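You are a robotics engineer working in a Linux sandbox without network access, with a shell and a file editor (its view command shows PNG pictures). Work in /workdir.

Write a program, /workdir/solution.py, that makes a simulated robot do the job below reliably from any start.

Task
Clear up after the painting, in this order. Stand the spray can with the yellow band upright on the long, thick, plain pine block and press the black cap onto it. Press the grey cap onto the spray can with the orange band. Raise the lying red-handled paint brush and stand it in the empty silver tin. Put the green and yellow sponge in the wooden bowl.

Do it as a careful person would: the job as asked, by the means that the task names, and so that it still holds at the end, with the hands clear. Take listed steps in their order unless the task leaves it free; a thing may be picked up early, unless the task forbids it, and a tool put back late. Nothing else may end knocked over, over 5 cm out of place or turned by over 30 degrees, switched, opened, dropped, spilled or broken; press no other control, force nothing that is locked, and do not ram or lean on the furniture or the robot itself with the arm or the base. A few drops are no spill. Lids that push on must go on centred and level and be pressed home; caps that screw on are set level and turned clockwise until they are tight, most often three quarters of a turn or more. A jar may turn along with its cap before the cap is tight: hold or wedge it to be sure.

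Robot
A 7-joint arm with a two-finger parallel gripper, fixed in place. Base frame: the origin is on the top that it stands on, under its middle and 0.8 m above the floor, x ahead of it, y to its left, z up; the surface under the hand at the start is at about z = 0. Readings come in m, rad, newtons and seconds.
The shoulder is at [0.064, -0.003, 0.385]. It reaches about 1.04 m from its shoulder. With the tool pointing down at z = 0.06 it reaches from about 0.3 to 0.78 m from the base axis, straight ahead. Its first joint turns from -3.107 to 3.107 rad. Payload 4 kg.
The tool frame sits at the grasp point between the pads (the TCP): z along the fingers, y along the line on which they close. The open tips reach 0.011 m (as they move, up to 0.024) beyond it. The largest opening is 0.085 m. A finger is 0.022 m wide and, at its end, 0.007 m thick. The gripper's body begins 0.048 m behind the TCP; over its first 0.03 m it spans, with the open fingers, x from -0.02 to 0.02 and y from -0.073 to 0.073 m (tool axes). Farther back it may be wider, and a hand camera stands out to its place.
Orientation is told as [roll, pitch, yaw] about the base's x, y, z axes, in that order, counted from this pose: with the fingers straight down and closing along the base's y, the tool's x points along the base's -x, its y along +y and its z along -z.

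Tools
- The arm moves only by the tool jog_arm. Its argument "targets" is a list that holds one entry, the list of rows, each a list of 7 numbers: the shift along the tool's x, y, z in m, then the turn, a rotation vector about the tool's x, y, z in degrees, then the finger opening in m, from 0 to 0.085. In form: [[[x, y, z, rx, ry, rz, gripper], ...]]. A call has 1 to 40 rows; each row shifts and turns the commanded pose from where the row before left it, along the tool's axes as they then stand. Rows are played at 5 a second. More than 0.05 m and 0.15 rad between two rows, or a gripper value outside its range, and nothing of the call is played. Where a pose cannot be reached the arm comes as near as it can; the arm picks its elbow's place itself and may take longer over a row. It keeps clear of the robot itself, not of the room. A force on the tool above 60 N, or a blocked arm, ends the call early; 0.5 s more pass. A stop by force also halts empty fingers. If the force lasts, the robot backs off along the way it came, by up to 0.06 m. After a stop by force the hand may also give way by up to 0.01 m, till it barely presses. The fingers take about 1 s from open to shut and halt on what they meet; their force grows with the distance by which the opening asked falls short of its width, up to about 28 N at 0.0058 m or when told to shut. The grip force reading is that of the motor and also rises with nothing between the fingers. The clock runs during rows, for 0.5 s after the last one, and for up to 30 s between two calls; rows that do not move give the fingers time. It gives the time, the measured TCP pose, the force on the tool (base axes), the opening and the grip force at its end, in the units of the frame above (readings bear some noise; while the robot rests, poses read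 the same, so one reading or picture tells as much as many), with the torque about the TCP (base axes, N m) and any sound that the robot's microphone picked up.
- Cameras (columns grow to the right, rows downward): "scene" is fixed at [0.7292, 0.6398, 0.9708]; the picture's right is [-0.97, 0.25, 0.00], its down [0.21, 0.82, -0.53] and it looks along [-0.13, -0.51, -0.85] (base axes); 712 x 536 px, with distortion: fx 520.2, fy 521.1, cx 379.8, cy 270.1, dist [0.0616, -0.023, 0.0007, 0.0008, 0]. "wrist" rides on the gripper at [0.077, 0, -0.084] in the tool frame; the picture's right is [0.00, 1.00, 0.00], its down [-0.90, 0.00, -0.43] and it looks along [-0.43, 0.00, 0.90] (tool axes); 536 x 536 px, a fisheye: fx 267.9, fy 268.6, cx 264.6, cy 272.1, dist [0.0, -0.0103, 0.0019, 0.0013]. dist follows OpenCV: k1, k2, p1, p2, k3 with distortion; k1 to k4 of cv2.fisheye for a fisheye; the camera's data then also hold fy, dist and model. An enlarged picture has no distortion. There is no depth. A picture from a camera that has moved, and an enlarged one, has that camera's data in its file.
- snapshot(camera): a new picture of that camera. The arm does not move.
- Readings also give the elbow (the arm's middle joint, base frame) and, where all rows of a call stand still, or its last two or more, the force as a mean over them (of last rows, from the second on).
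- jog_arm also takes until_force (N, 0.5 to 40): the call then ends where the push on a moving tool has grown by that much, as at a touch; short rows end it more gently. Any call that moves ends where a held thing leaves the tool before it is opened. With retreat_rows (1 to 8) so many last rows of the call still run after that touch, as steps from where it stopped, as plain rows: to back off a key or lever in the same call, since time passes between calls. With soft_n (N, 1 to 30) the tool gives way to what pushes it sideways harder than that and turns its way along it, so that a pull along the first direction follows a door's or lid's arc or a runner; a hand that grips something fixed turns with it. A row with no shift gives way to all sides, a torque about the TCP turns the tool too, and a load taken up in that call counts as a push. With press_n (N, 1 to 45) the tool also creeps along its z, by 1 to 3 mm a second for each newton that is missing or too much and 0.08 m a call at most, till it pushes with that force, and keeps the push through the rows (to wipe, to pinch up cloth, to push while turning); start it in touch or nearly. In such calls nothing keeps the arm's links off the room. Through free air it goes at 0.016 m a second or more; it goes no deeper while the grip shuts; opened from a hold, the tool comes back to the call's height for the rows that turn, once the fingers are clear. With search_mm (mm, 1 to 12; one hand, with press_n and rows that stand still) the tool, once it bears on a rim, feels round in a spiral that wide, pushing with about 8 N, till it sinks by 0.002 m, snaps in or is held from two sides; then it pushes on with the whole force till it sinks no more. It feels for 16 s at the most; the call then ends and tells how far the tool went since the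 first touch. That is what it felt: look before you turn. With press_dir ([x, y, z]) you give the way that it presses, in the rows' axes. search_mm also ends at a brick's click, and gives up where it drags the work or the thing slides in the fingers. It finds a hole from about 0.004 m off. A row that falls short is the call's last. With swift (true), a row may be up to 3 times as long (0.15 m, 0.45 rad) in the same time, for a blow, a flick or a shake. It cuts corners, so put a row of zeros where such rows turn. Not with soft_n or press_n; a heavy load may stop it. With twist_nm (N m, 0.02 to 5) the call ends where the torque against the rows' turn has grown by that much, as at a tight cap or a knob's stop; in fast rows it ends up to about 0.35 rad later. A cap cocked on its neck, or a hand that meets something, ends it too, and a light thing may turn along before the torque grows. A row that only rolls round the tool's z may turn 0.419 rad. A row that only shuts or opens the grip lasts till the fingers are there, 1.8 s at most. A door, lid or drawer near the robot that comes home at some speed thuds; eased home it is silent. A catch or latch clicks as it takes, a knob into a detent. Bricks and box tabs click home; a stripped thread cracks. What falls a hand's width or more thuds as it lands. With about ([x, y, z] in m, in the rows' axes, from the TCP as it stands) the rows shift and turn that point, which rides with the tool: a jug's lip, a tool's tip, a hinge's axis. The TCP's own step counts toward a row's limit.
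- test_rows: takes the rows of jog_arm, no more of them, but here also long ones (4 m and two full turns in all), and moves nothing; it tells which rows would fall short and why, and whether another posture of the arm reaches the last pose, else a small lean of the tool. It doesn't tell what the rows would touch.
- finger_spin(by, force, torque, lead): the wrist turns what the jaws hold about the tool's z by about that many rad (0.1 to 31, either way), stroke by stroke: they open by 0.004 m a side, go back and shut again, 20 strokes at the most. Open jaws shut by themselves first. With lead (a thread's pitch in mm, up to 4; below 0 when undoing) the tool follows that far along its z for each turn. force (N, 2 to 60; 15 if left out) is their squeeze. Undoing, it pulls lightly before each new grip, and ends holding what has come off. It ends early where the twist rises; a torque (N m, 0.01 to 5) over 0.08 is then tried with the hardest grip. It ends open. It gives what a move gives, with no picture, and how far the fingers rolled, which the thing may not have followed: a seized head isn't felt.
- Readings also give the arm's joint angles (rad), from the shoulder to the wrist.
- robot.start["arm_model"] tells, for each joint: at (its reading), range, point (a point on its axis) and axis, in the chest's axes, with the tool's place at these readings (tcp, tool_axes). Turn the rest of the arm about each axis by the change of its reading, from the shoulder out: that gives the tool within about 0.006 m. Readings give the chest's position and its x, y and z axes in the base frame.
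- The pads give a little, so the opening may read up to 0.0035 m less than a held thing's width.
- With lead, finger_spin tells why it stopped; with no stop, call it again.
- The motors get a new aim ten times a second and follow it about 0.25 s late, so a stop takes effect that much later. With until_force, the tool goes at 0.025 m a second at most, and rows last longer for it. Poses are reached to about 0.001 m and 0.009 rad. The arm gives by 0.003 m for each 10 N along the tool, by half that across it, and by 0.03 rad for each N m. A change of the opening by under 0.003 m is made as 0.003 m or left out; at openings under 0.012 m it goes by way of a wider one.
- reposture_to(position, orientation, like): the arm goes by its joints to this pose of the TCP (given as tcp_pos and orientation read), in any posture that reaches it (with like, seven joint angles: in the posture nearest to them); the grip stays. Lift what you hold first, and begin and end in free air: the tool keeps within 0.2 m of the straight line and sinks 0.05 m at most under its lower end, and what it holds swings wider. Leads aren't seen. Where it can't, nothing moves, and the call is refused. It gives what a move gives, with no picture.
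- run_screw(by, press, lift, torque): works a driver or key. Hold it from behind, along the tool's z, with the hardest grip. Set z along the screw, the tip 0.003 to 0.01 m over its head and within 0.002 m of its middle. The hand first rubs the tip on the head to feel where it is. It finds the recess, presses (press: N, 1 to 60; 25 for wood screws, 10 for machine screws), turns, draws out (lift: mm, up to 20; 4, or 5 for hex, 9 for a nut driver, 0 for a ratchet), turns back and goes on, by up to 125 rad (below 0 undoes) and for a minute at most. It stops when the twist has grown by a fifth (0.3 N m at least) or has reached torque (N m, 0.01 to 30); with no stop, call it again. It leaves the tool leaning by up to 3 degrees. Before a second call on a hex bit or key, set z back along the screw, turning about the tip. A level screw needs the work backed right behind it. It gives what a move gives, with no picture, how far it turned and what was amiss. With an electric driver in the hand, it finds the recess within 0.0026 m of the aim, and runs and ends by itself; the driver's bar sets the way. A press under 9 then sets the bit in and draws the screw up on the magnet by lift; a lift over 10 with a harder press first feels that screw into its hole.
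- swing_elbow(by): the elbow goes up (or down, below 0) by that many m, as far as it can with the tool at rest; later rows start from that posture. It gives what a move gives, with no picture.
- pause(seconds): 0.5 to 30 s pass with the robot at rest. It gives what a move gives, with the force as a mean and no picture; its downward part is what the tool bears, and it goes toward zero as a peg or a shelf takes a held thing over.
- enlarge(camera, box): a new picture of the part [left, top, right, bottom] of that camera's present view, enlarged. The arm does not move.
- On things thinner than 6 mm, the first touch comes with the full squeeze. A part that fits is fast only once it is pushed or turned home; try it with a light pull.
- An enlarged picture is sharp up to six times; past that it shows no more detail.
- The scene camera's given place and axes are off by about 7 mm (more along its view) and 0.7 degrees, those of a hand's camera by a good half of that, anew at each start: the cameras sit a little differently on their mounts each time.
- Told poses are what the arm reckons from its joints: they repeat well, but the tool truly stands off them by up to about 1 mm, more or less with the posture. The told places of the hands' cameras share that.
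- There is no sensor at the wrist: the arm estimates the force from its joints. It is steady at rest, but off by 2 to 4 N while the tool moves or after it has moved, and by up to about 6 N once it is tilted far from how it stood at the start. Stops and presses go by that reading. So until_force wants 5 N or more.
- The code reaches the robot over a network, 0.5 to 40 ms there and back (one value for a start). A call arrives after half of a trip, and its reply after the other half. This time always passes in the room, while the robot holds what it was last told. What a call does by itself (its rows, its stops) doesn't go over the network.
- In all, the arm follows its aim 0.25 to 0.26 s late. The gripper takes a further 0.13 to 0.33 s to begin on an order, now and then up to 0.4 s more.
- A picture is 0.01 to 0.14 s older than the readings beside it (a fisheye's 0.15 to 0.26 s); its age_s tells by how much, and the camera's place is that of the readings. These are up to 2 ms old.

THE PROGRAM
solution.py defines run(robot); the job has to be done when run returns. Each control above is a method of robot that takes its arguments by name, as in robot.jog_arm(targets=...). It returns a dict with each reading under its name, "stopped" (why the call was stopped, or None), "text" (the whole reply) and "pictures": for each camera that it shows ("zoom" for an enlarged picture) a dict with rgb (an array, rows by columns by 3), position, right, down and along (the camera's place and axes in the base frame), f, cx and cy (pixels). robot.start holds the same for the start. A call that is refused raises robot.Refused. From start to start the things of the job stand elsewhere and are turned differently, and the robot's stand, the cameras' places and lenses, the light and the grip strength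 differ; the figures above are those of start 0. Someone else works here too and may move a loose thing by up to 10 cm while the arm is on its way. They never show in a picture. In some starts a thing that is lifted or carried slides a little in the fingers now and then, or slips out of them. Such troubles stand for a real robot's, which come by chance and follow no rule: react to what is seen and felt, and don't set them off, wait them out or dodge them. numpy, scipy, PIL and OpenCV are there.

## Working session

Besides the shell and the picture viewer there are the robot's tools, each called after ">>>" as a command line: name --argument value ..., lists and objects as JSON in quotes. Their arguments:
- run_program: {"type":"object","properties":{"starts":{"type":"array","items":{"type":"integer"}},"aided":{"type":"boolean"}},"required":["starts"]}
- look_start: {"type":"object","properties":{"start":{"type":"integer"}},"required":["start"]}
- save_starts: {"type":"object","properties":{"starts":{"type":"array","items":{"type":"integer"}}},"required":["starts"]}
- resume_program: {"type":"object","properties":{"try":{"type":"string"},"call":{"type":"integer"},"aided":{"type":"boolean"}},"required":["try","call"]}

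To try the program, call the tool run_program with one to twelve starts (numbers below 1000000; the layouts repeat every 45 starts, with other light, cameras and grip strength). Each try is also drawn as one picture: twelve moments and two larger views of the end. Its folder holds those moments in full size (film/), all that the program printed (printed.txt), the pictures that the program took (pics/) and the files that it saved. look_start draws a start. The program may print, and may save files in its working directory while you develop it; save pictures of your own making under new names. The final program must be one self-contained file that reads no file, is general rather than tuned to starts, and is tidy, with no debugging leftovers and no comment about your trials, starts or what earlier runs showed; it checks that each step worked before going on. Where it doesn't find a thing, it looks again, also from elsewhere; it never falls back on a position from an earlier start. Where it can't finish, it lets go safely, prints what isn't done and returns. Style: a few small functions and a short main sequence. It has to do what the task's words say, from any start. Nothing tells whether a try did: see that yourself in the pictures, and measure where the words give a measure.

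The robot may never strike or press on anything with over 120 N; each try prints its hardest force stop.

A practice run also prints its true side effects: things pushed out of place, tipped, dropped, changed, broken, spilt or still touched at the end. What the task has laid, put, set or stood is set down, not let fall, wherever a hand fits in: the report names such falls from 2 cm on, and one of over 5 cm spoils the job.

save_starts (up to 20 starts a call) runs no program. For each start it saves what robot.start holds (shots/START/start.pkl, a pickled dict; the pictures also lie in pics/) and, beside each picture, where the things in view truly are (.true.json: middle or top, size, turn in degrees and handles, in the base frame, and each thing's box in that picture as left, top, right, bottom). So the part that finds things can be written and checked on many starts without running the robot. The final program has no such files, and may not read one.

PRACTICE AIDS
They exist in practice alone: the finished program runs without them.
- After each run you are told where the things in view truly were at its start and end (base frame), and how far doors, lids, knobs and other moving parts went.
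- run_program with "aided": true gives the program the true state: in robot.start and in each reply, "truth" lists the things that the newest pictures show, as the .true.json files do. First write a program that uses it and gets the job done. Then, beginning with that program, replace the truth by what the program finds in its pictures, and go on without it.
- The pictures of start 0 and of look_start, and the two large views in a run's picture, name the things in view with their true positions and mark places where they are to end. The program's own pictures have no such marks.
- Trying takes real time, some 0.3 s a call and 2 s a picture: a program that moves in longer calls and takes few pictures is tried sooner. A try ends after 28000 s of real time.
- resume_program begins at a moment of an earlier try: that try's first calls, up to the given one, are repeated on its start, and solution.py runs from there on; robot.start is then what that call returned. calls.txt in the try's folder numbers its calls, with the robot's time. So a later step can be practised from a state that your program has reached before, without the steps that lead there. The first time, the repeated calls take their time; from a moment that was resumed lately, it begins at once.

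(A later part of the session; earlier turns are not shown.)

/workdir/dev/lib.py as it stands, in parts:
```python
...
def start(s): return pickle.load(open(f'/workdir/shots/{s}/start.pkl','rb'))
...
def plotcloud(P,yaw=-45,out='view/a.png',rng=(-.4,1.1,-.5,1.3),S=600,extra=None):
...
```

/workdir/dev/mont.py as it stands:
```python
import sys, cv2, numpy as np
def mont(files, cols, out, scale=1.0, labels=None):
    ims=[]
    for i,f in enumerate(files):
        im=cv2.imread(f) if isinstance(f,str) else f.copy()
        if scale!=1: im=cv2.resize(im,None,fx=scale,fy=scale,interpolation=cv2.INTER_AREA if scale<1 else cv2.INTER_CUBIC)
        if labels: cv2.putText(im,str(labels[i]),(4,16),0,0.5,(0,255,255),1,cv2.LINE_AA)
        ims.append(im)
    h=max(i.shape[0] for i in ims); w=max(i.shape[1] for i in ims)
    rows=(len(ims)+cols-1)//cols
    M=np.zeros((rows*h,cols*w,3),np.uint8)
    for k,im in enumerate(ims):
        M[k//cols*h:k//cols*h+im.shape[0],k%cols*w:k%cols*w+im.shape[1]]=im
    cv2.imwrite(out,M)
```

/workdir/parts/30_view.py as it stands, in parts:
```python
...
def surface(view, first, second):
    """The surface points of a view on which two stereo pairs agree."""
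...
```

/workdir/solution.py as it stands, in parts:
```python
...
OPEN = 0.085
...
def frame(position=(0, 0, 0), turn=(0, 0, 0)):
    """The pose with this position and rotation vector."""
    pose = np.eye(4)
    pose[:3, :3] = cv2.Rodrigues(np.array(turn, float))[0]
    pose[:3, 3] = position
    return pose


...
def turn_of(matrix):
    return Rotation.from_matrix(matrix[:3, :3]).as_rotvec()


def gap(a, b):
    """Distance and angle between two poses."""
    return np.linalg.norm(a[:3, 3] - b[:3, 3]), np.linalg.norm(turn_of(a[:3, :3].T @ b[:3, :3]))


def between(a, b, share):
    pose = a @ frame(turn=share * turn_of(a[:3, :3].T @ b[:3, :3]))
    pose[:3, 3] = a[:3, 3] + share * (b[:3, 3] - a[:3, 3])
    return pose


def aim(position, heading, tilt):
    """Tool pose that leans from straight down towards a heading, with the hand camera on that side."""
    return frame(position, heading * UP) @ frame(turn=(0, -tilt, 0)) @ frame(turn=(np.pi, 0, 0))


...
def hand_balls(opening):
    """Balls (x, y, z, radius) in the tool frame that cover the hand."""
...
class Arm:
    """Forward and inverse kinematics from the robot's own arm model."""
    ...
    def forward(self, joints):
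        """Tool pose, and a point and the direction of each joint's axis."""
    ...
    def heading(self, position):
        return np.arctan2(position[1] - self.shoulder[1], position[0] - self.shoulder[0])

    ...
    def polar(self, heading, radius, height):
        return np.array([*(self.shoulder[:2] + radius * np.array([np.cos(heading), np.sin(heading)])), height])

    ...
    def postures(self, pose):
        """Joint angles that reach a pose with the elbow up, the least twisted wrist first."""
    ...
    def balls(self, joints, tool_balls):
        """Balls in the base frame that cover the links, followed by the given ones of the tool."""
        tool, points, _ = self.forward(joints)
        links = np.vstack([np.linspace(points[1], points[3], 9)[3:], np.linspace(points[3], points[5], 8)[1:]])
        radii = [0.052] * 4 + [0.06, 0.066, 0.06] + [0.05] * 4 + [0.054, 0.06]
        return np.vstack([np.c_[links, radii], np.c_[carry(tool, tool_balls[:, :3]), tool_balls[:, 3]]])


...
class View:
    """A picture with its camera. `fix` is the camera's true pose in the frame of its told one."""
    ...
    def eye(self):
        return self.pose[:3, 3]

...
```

View /workdir/view/a.png

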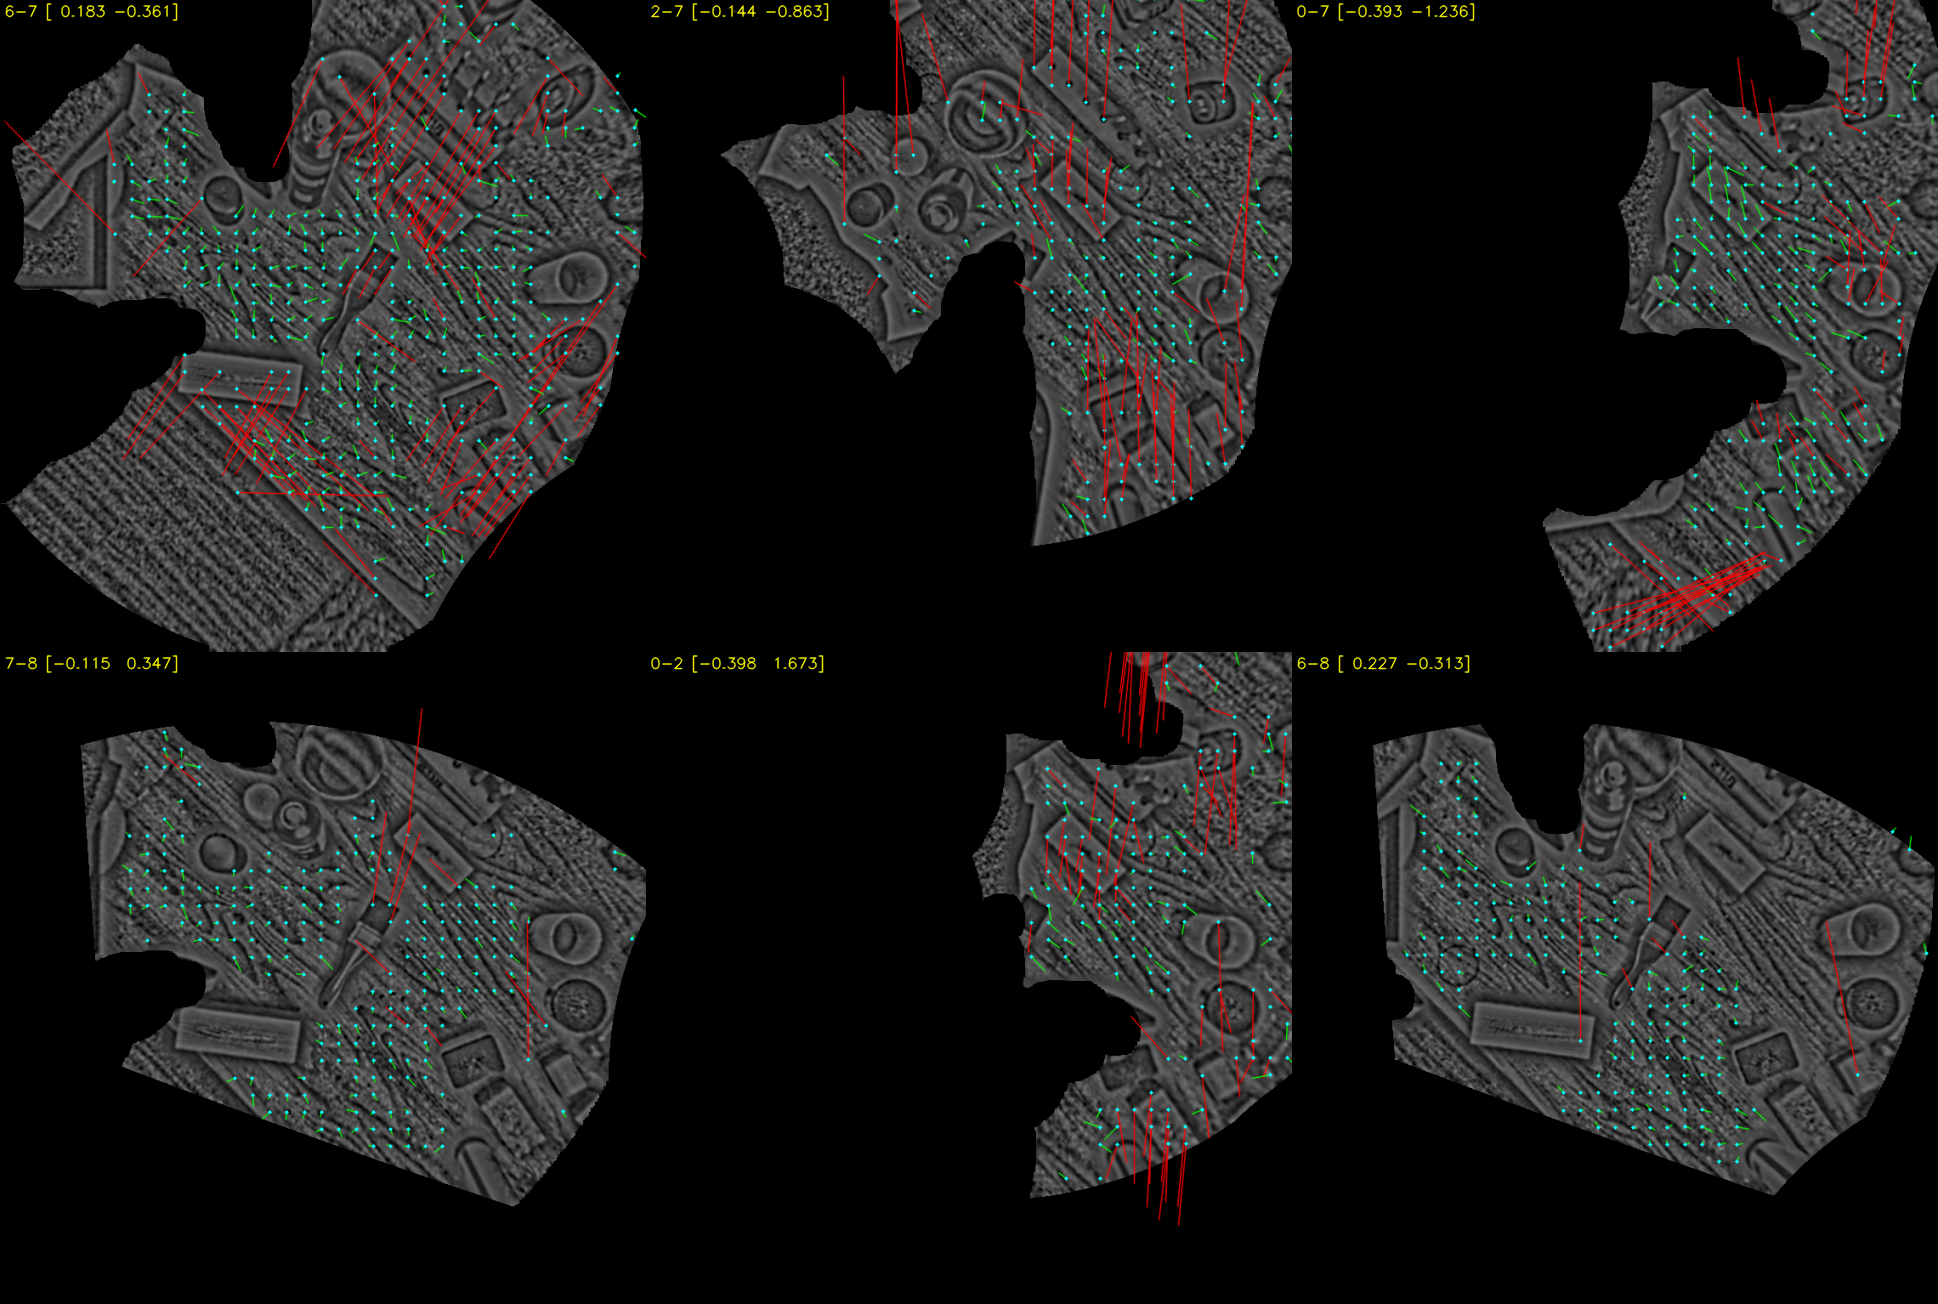

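```bash
cd /workdir && cat > parts/40_hand.py <<'E'
# ---------------------------------------------------------------- driving the robot

FINGERS_DOWN = np.diag([-1.0, 1.0, -1.0])


class Hand:
    """The robot's controls in terms of poses, with its last readings."""

    def __init__(self, robot):
        self.robot, self.reading, self.arm = robot, robot.start, Arm(robot.start)
        self.asked = OPEN

    @property
    def joints(self):
        return np.array(self.reading["joint angles"])

    @property
    def pose(self):
        turn = Rotation.from_euler("xyz", self.reading["orientation"]).as_matrix() @ FINGERS_DOWN
        return frame(self.reading["tcp_pos"], turn_of(turn))

    @property
    def opening(self):
        return self.reading["opening"]

    def jog(self, goal, pace=0.03, **options):
        """Go straight to a pose at `pace` m a row; returns why the call was stopped, if it was."""
        begin = self.pose
        distance, angle = gap(begin, goal)
        count = min(int(max(distance / pace, angle / 0.09)) + 1, 38)
        step = [np.linalg.inv(between(begin, goal, k / count)) @ between(begin, goal, (k + 1) / count)
                for k in range(count)] + [np.eye(4)]
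        rows = [[*s[:3, 3].tolist(), *np.degrees(turn_of(s)).tolist(), self.asked] for s in step]
        self.reading = self.robot.jog_arm(targets=[rows], **options)
        return self.reading["stopped"]

    def swing(self, joints):
        """Go to a posture along a straight line in joint space, piece by piece."""
        pieces = int(np.abs(joints - self.joints).max() / 0.7) + 1
        for posture in np.linspace(self.joints, joints, pieces + 1)[1:]:
            pose = self.arm.forward(posture)[0]
            angles = Rotation.from_matrix(pose[:3, :3] @ FINGERS_DOWN).as_euler("xyz")
            try:
                self.reading = self.robot.reposture_to(position=pose[:3, 3].tolist(), orientation=angles.tolist(),
                                                       like=posture.tolist())
            except self.robot.Refused as why:
                print('refused', np.round(posture, 2), why)
                self.jog(pose)
            if self.reading["stopped"]:
                return self.reading["stopped"]
E
cat > dev/collect.py <<'E'


import pickle
def run(robot):
    h=Hand(robot);a=h.arm;sc=robot.start['pictures']['scene'];az0=a.heading(sc['position']-sc['along']*sc['position'][2]/sc['along'][2])
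    out=[];pts=np.array([[5.,5,5]]);tree=cKDTree(pts)
    def shot(cam='wrist'):
        v=robot.snapshot(camera=cam);return dict(pic=v['pictures'][cam],q=h.joints,tool=h.pose,truth=v.get('truth'),cam=cam)
    view=lambda d:View(d['pic'],d['cam'],np.eye(4),a.balls(d['q'],hand_balls(OPEN)))
    ST=[(0.1,.4,.5,-1.3,1.5),(0,.52,.52,0,1.25)]
    for da,r,z,yaw,tilt in ST:
        T=aim(a.polar(az0+da,r,z),az0+da+yaw,tilt);q=a.postures(T)[0]
        print('from',np.round(h.joints,2),'to',np.round(q,2))
        st=h.swing(q);h.jog(T);tri=[shot()]
        print('  got',np.round(h.joints,2),st,h.reading['time'],np.round(gap(T,h.pose),4))
        u=np.array([-.9,0,-.43])*.045
        for s in (1,-1): h.jog(T@frame(u+[0,.045*s,0]));tri.append(shot())
        out.append(tri)
    pickle.dump(dict(tri=out,start=robot.start),open('survey.pkl','wb'))
E
cat parts/[0-4]*.py dev/collect.py > solution.py
python3 - <<'E'
import sys;sys.path.insert(0,'dev')
from lib import *
for s in range(45):
    S=start(s);a=Arm(S);sc=S['pictures']['scene'];az0=a.heading(sc['position']-sc['along']*sc['position'][2]/sc['along'][2])
    T=json.load(open(f'shots/{s}/pics/000_scene.true.json'))
    T=T if isinstance(T,list) else T.get('things',T)
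    cl=[t for t in T if t['name']=='wooden handscrew clamp']
    print(s,round(np.degrees(az0)),np.round(a.shoulder,3),np.round(S['tcp_pos'],2),(cl[0]['yaw'],np.round(cl[0]['centre'],2)) if cl else None)
E
```

```text
0 7 [ 0.06  -0.     0.385] [0.27 0.35 0.37] None
1 8 [0.06  0.    0.385] [0.46 0.01 0.41] (-135.0, array([ 0.3 , -0.32,  0.24]))
2 12 [0.06  0.    0.385] [0.32 0.41 0.36] None
3 11 [0.06  0.    0.385] [ 0.54 -0.07  0.36] (-135.0, array([ 0.33, -0.28,  0.24]))
4 13 [0.06  0.    0.385] [0.42 0.02 0.4 ] (-135.0, array([ 0.33, -0.28,  0.24]))
5 10 [0.06  0.    0.385] [0.48 0.25 0.39] None
6 4 [0.06  0.    0.385] [0.39 0.36 0.35] None
7 9 [0.06  0.    0.385] [0.46 0.26 0.41] None
8 7 [ 0.06  -0.     0.385] [ 0.45 -0.15  0.4 ] (-135.0, array([ 0.37, -0.25,  0.24]))
9 12 [ 0.06  -0.     0.385] [0.24 0.35 0.36] None
10 46 [0.06  0.    0.385] [0.22 0.4  0.33] None
11 16 [0.06  0.    0.385] [ 0.52 -0.12  0.39] (-135.0, array([ 0.37, -0.25,  0.24]))
12 19 [0.06  0.    0.385] [0.45 0.09 0.37] (-135.0, array([ 0.4 , -0.21,  0.24]))
13 7 [0.06  0.    0.385] [0.46 0.03 0.43] (-135.0, array([ 0.3 , -0.32,  0.24]))
14 11 [0.06  0.    0.385] [0.52 0.04 0.37] (-135.0, array([ 0.33, -0.28,  0.24]))
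15 18 [ 0.06  -0.     0.385] [0.46 0.05 0.43] (-135.0, array([ 0.3 , -0.32,  0.24]))
16 23 [0.06  0.    0.385] [0.42 0.13 0.35] (-135.0, array([ 0.37, -0.25,  0.24]))
17 14 [0.06  0.    0.385] [0.46 0.03 0.4 ] (-135.0, array([ 0.4 , -0.21,  0.24]))
18 36 [0.06  0.    0.385] [0.24 0.39 0.42] None
19 26 [0.06  0.    0.385] [0.29 0.36 0.38] None
20 12 [0.06  0.    0.385] [0.48 0.28 0.32] None
21 2 [0.06  0.    0.385] [0.47 0.27 0.32] None
22 -34 [ 0.06  -0.     0.385] [ 0.53 -0.1   0.34] None
23 -1 [0.06  0.    0.385] [0.48 0.26 0.33] None
24 30 [0.06  0.    0.385] [0.48 0.26 0.36] None
25 26 [0.06  0.    0.385] [0.46 0.01 0.39] (-135.0, array([ 0.33, -0.28,  0.24]))
26 24 [0.06  0.    0.385] [0.23 0.39 0.32] None
27 20 [0.06  0.    0.385] [0.22 0.44 0.39] None
28 7 [0.06  0.    0.385] [0.31 0.34 0.39] None
29 14 [0.06  0.    0.385] [0.48 0.18 0.41] None
30 8 [0.06  0.    0.385] [ 0.49 -0.02  0.37] (-135.0, array([ 0.33, -0.28,  0.24]))
31 9 [ 0.06  -0.     0.385] [0.51 0.06 0.39] None
32 14 [0.06  0.    0.385] [ 0.45 -0.1   0.39] (-135.0, array([ 0.4 , -0.21,  0.24]))
33 20 [0.06  0.    0.385] [0.33 0.32 0.35] None
34 17 [0.06  0.    0.385] [ 0.47 -0.13  0.35] (-135.0, array([ 0.3 , -0.32,  0.24]))
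35 7 [ 0.06  -0.     0.385] [0.27 0.43 0.36] None
36 8 [ 0.06  -0.     0.385] [0.42 0.18 0.37] (-135.0, array([ 0.37, -0.25,  0.24]))
37 14 [ 0.06  -0.     0.385] [0.46 0.06 0.39] (-135.0, array([ 0.37, -0.25,  0.24]))
38 22 [0.06  0.    0.385] [ 0.48 -0.08  0.42] (-135.0, array([ 0.37, -0.25,  0.24]))
39 12 [ 0.06  -0.     0.385] [0.27 0.37 0.34] None
40 13 [ 0.06  -0.     0.385] [0.29 0.36 0.42] None
41 -2 [0.06  0.    0.385] [0.49 0.14 0.33] None
42 14 [ 0.06  -0.     0.385] [0.45 0.26 0.38] None
43 16 [0.06  0.    0.385] [ 0.54 -0.03  0.39] (-135.0, array([ 0.37, -0.25,  0.24]))
44 32 [ 0.06  -0.     0.385] [ 0.53 -0.06  0.36] (-135.0, array([ 0.3 , -0.32,  0.24]))
```

>>> run_program --starts '[10,22,41]' --aided true

```text
start 10: the program ran to its end; ended at 28 s after 20 calls; force stops 0; side effects: none; picture: runs/013_start10/film.png
truly, at the start (base frame, m): black spray paint can middle [0.554, 0.642, 0.089], turned 106.0 degrees; pine offcut middle [0.375, 0.359, 0.019], turned 92.0 degrees; gray primer spray can middle [0.613, -0.001, 0.089], turned 120.0 degrees; paint brush middle [0.501, 0.457, 0.008], turned -51.0 degrees; brush tin middle [0.707, 0.221, 0.055], turned -127.0 degrees; sponge middle [0.653, 0.52, 0.016]; wooden candy bowl middle [0.444, -0.089, 0.031], turned 48.0 degrees; lid middle [0.403, 0.163, 0.026], turned -135.0 degrees
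truly, at the end (base frame, m): black spray paint can middle [0.554, 0.642, 0.089], turned 106.0 degrees; pine offcut middle [0.375, 0.359, 0.019], turned 92.0 degrees; gray primer spray can middle [0.613, -0.001, 0.089], turned 120.0 degrees; paint brush middle [0.501, 0.457, 0.008], turned -51.0 degrees; brush tin middle [0.707, 0.221, 0.055], turned -127.0 degrees; sponge middle [0.653, 0.52, 0.016]; wooden candy bowl middle [0.444, -0.089, 0.031], turned 48.0 degrees
truly, parts that move: front clamp handle turns from -288 (shut) to 3600 (open) degrees: -0 at the start, -0 to -0 on the way, -0 at the end
from [ 1.13  0.37 -0.08  1.66  0.03  1.11  1.93] to [ 1.66  0.54  0.    1.83 -1.98 -1.85  0.7 ]
  got [ 1.65  0.54 -0.01  1.83 -1.97 -1.85  0.7 ] None 13.1 [0.0008 0.0029]
from [ 1.65  0.69 -0.01  1.69 -1.97 -1.84  0.69] to [ 0.81 -0.06  0.    2.27  0.   -0.32 -0.  ]
  got [ 0.92 -0.07  0.1   2.27 -0.03 -0.3   0.04] None 24.7 [0.0001 0.0069]

start 22: the program ran to its end; ended at 28 s after 20 calls; force stops 0; side effects: none; picture: runs/013_start22/film.png
truly, at the start (base frame, m): black spray paint can middle [0.774, -0.054, 0.089], turned 20.0 degrees; pine offcut middle [0.467, 0.033, 0.019], turned -16.0 degrees; gray primer spray can middle [0.567, -0.308, 0.089], turned -30.0 degrees; paint brush middle [0.703, -0.272, 0.008], turned -113.0 degrees; brush tin middle [0.692, -0.466, 0.055], turned -13.0 degrees; sponge middle [0.84, -0.214, 0.016]; wooden candy bowl middle [0.152, -0.283, 0.031], turned -96.0 degrees; lid middle [0.3, -0.17, 0.026], turned 180.0 degrees; lid middle [0.29, -0.28, 0.026], turned 180.0 degrees
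truly, at the end (base frame, m): black spray paint can middle [0.774, -0.054, 0.089], turned 20.0 degrees; pine offcut middle [0.467, 0.033, 0.019], turned -16.0 degrees; gray primer spray can middle [0.567, -0.308, 0.089], turned -30.0 degrees; paint brush middle [0.703, -0.272, 0.008], turned -113.0 degrees; brush tin middle [0.692, -0.466, 0.055], turned -13.0 degrees; sponge middle [0.84, -0.214, 0.016]; wooden candy bowl middle [0.152, -0.283, 0.031], turned -96.0 degrees; paint cupboard door middle [0.518, -0.522, 0.793], turned to 0.0 degrees (shut 0.0, open 110.0)
truly, parts that move: front clamp handle turns from -288 (shut) to 3600 (open) degrees: -0 at the start, -0 to -0 on the way, -0 at the end; shop light switch turns from -25 (shut) to 25 (open) degrees: 25 at the start, 25 to 25 on the way, 25 at the end; handscrew jaw slides from -4 (shut) to 50 (open) mm: -0 at the start, -0 to -0 on the way, -0 at the end; paint cupboard door turns from 0 (shut) to 110 (open) degrees: 0 at the start, 0 to 0 on the way, 0 at the end; rear clamp handle turns from -288 (shut) to 3600 (open) degrees: -0 at the start, -0 to -0 on the way, -0 at the end
from [ 0.34  0.58  0.92  1.48 -0.47  1.31 -2.52] to [ 0.27  0.54  0.    1.83 -1.98 -1.85  0.7 ]
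  got [ 0.28  0.53  0.03  1.83 -1.98 -1.83  0.71] None 13.7 [0.0003 0.0072]
from [ 0.29  0.69  0.04  1.7  -1.99 -1.82  0.7 ] to [-0.59 -0.06  0.    2.27  0.   -0.32 -0.  ]
  got [-0.43 -0.06  0.15  2.27 -0.02 -0.32  0.03] None 25.0 [0.0012 0.0029]

start 41: the program ran to its end; ended at 28 s after 20 calls; force stops 0; side effects: none; picture: runs/013_start41/film.png
truly, at the start (base frame, m): black spray paint can middle [0.708, 0.415, 0.089], turned 49.0 degrees; pine offcut middle [0.383, 0.199, 0.019], turned 25.0 degrees; gray primer spray can middle [0.569, -0.084, 0.089], turned 144.0 degrees; paint brush middle [0.659, 0.232, 0.008], turned 140.0 degrees; brush tin middle [0.973, 0.103, 0.055], turned 25.0 degrees; sponge middle [0.607, 0.487, 0.016]; wooden candy bowl middle [0.494, -0.243, 0.031], turned -127.0 degrees; lid middle [0.368, -0.028, 0.026], turned -135.0 degrees; lid middle [0.297, 0.057, 0.026], turned -135.0 degrees; marked pine slat middle [0.658, 0.05, 0.01], turned -135.0 degrees; medium forstner bit middle [0.714, -0.064, 0.058], turned -135.0 degrees; large forstner bit middle [0.742, -0.035, 0.058], turned -135.0 degrees; thick twist bit middle [0.686, -0.092, 0.058], turned -135.0 degrees; thin twist bit middle [0.658, -0.12, 0.058], turned -135.0 degrees; bit stand middle [0.672, -0.106, 0.023], turned -135.0 degrees; rear clamp handle middle [0.458, -0.3, 0.24], turned to -0.0 degrees (shut -288.0, open 3600.0)
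truly, at the end (base frame, m): black spray paint can middle [0.708, 0.415, 0.089], turned 49.0 degrees; pine offcut middle [0.383, 0.199, 0.019], turned 25.0 degrees; gray primer spray can middle [0.569, -0.084, 0.089], turned 144.0 degrees; paint brush middle [0.659, 0.232, 0.008], turned 140.0 degrees; brush tin middle [0.973, 0.103, 0.055], turned 25.0 degrees; sponge middle [0.607, 0.487, 0.016]; wooden candy bowl middle [0.494, -0.243, 0.031], turned -127.0 degrees; paint cupboard door middle [0.7, -0.037, 0.793], turned to 0.0 degrees (shut 0.0, open 110.0); rear clamp handle middle [0.458, -0.3, 0.24], turned to -0.0 degrees (shut -288.0, open 3600.0)
truly, parts that move: rear clamp handle turns from -288 (shut) to 3600 (open) degrees: -0 at the start, -0 to -0 on the way, -0 at the end; paint cupboard door turns from 0 (shut) to 110 (open) degrees: 0 at the start, 0 to 0 on the way, 0 at the end; front clamp handle turns from -288 (shut) to 3600 (open) degrees: -0 at the start, -0 to -0 on the way, -0 at the end; handscrew jaw slides from -4 (shut) to 50 (open) mm: -0 at the start, -0 to -0 on the way, -0 at the end; shop light switch turns from -25 (shut) to 25 (open) degrees: 25 at the start, 25 to 25 on the way, 25 at the end
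from [-0.25  0.56 -0.88  1.58  0.46  1.21  2.42] to [ 0.82  0.54  0.    1.83 -1.98 -1.85  0.7 ]
  got [ 0.82  0.54  0.    1.83 -1.97 -1.85  0.7 ] None 13.2 [0.0009 0.0074]
from [ 0.82  0.69  0.01  1.69 -1.98 -1.84  0.69] to [-0.03 -0.06  0.    2.27  0.   -0.32 -0.  ]
  got [ 0.11 -0.07  0.14  2.28 -0.01 -0.32  0.02] None 24.8 [0.0004 0.0049]
```

```bash
cd /workdir && python3 - <<'E'
import sys;sys.path.insert(0,'dev')
from lib import *
I=[]
for s in (10,22,41):
    D=pickle.load(open(f'runs/013_start{s}/survey.pkl','rb'))
    I+=[t[0]['pic']['rgb'][:,:,::-1].copy() for t in D['tri']]
mont(I[0::2]+I[1::2],3,'view/a.png',1.1)
D=pickle.load(open(f'runs/013_start10/survey.pkl','rb'))
arm=Arm(D['start']);P=[]
for t in D['tri']:
    V=[View(d['pic'],d['cam'],np.eye(4),arm.balls(d['q'],hand_balls(OPEN))) for d in t]
    p=surface(*V);p=p[np.linalg.norm(p-V[0].eye,axis=1)<1.0];P.append(p)
plotcloud(np.vstack(P),out='view/b.png',S=450)
E
```

```text
(no output)
```

View /workdir/view/a.png

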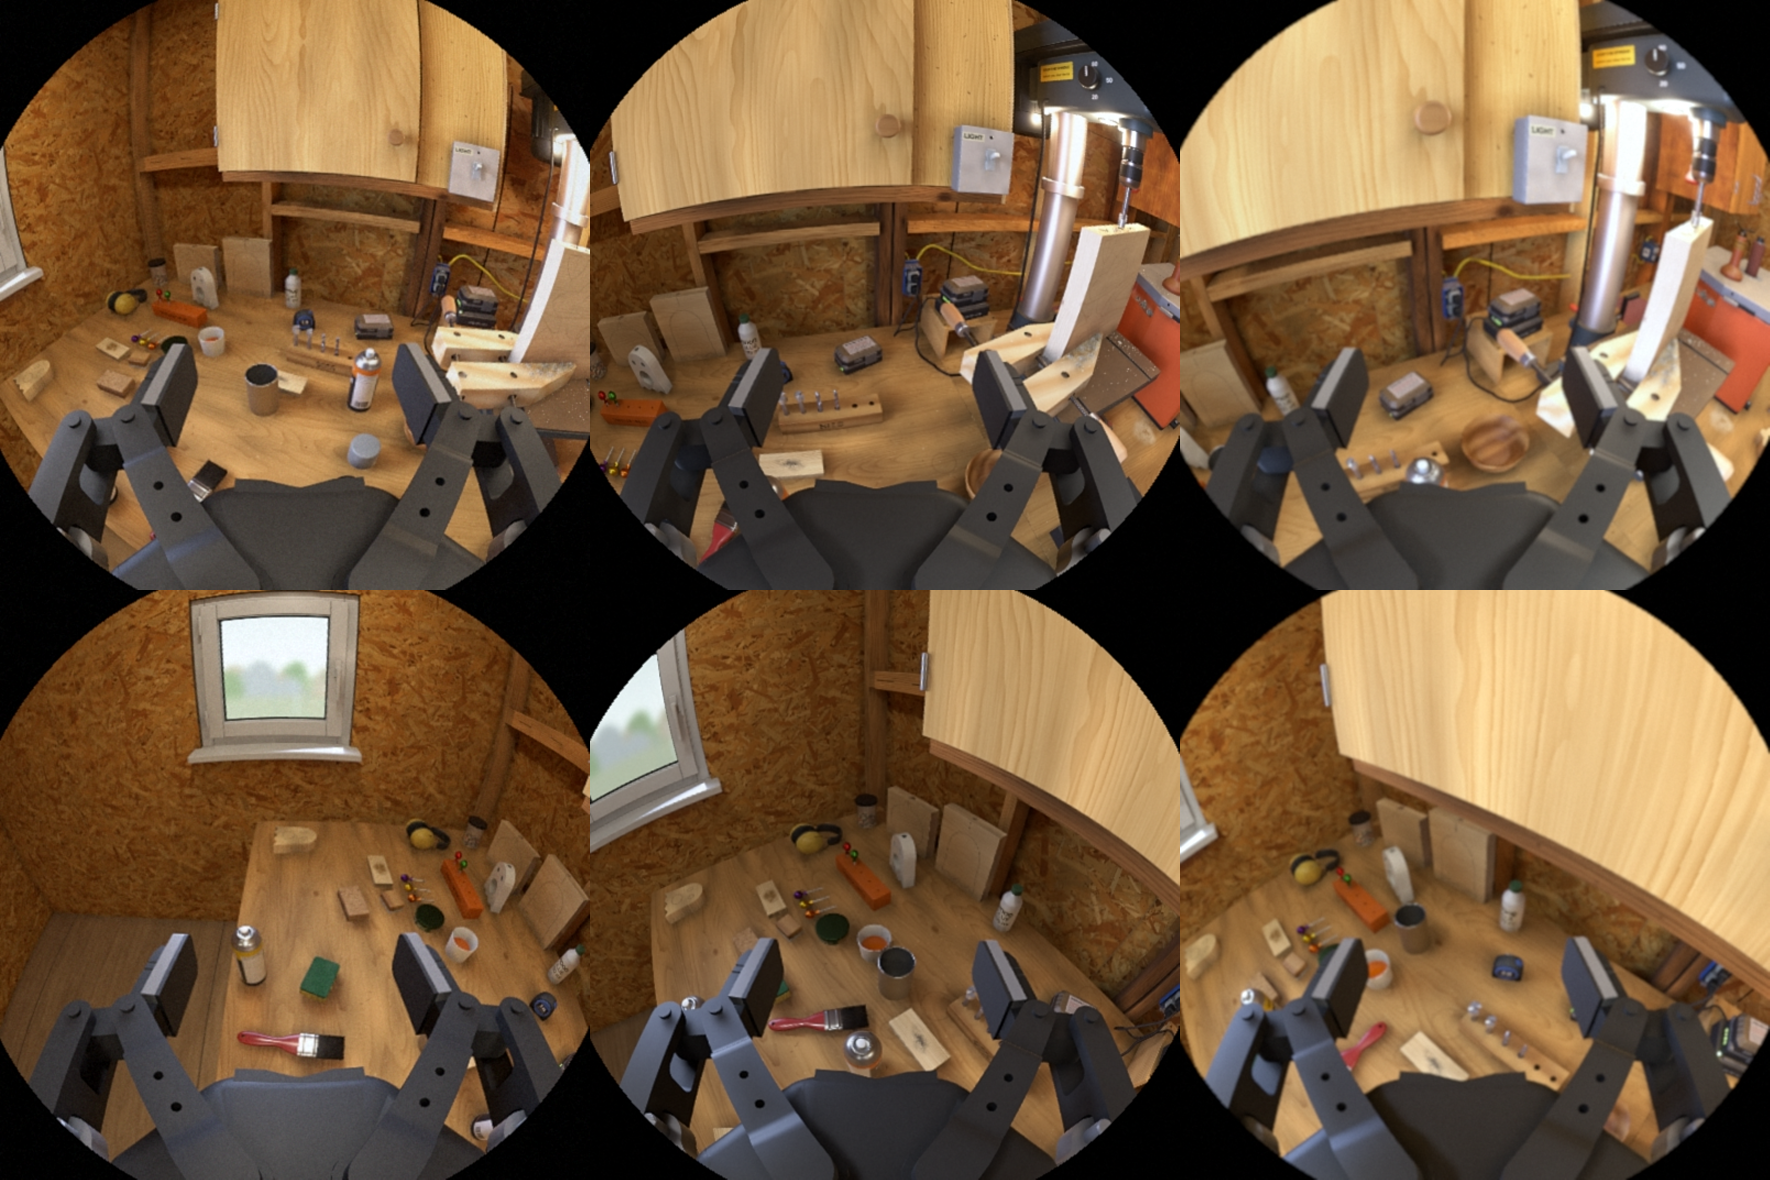

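View /workdir/view/b.png

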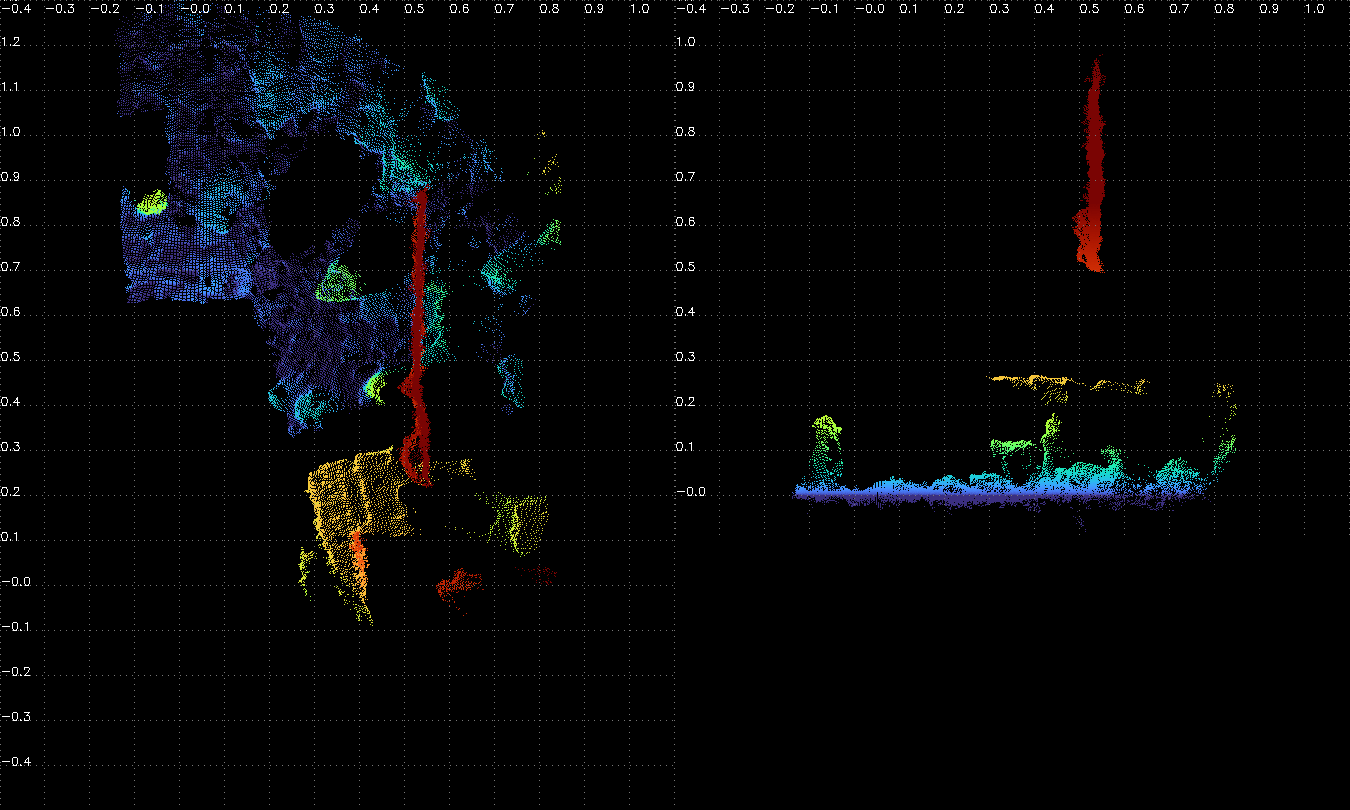

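```bash
cd /workdir && cat > dev/collect.py <<'E'


import pickle
def run(robot):
    h=Hand(robot);a=h.arm;sc=robot.start['pictures']['scene'];az0=a.heading(sc['position']-sc['along']*sc['position'][2]/sc['along'][2])
    out=[];scenes=[];pts=np.array([[5.,5,5]]*4);tree=cKDTree(pts);log=[]
    def shot(cam='wrist'):
        v=robot.snapshot(camera=cam);return dict(pic=v['pictures'][cam],q=h.joints,tool=h.pose,truth=v.get('truth'),cam=cam)
    view=lambda d:View(d['pic'],d['cam'],np.eye(4),a.balls(d['q'],hand_balls(OPEN)))
    def clear(path):
        B=np.concatenate([a.balls(q,hand_balls(OPEN)) for q in path]);return (tree.query(B[:,:3],k=4)[0][:,-1]-B[:,3]).min()
    ST=[(0.05,.4,.5,-1.3,1.5),(0.1,.5,.48,0,1.2),(-.15,.42,.4,-.6,.35),(-.55,.4,.42,-.5,.45),(-.4,.68,.3,0,.9),(0,.7,.3,0,.9),(.4,.7,.3,0,.8),(.8,.66,.3,0,.7),(.8,.38,.4,0,.25),(.3,.38,.4,.4,.25)]
    u=np.array([-.9,0,-.43])*.045
    for k,(da,r,z,yaw,tilt) in enumerate(ST):
        T=aim(a.polar(az0+da,r,z),az0+da+yaw,tilt);q=a.postures(T)[0];side=[T@frame(u+[0,.045*s,0]) for s in (1,-1)]
        c=clear([*np.linspace(h.joints,q,20),*[a.postures(S)[0] for S in side]])
        log.append(f'{c:.2f}')
        if c<0.04: log[-1]+='x';continue
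        st=h.swing(q);h.jog(T);tri=[shot()]
        if st: print('stopped',k,st)
        if k in(0,8): scenes.append(shot('scene'))
        for S in side: h.jog(S);tri.append(shot())
        P=surface(*map(view,tri));P=P[(np.linalg.norm(P-view(tri[0]).eye,axis=1)<0.8)&(P[:,2]>0.05)]
        pts=np.vstack([pts,P]);tree=cKDTree(pts);out.append(tri)
    print(*log)
    pickle.dump(dict(tri=out,scenes=scenes,start=robot.start),open('survey.pkl','wb'))
E
cat parts/[0-4]*.py dev/collect.py > solution.py
```

```text
(no output)
```

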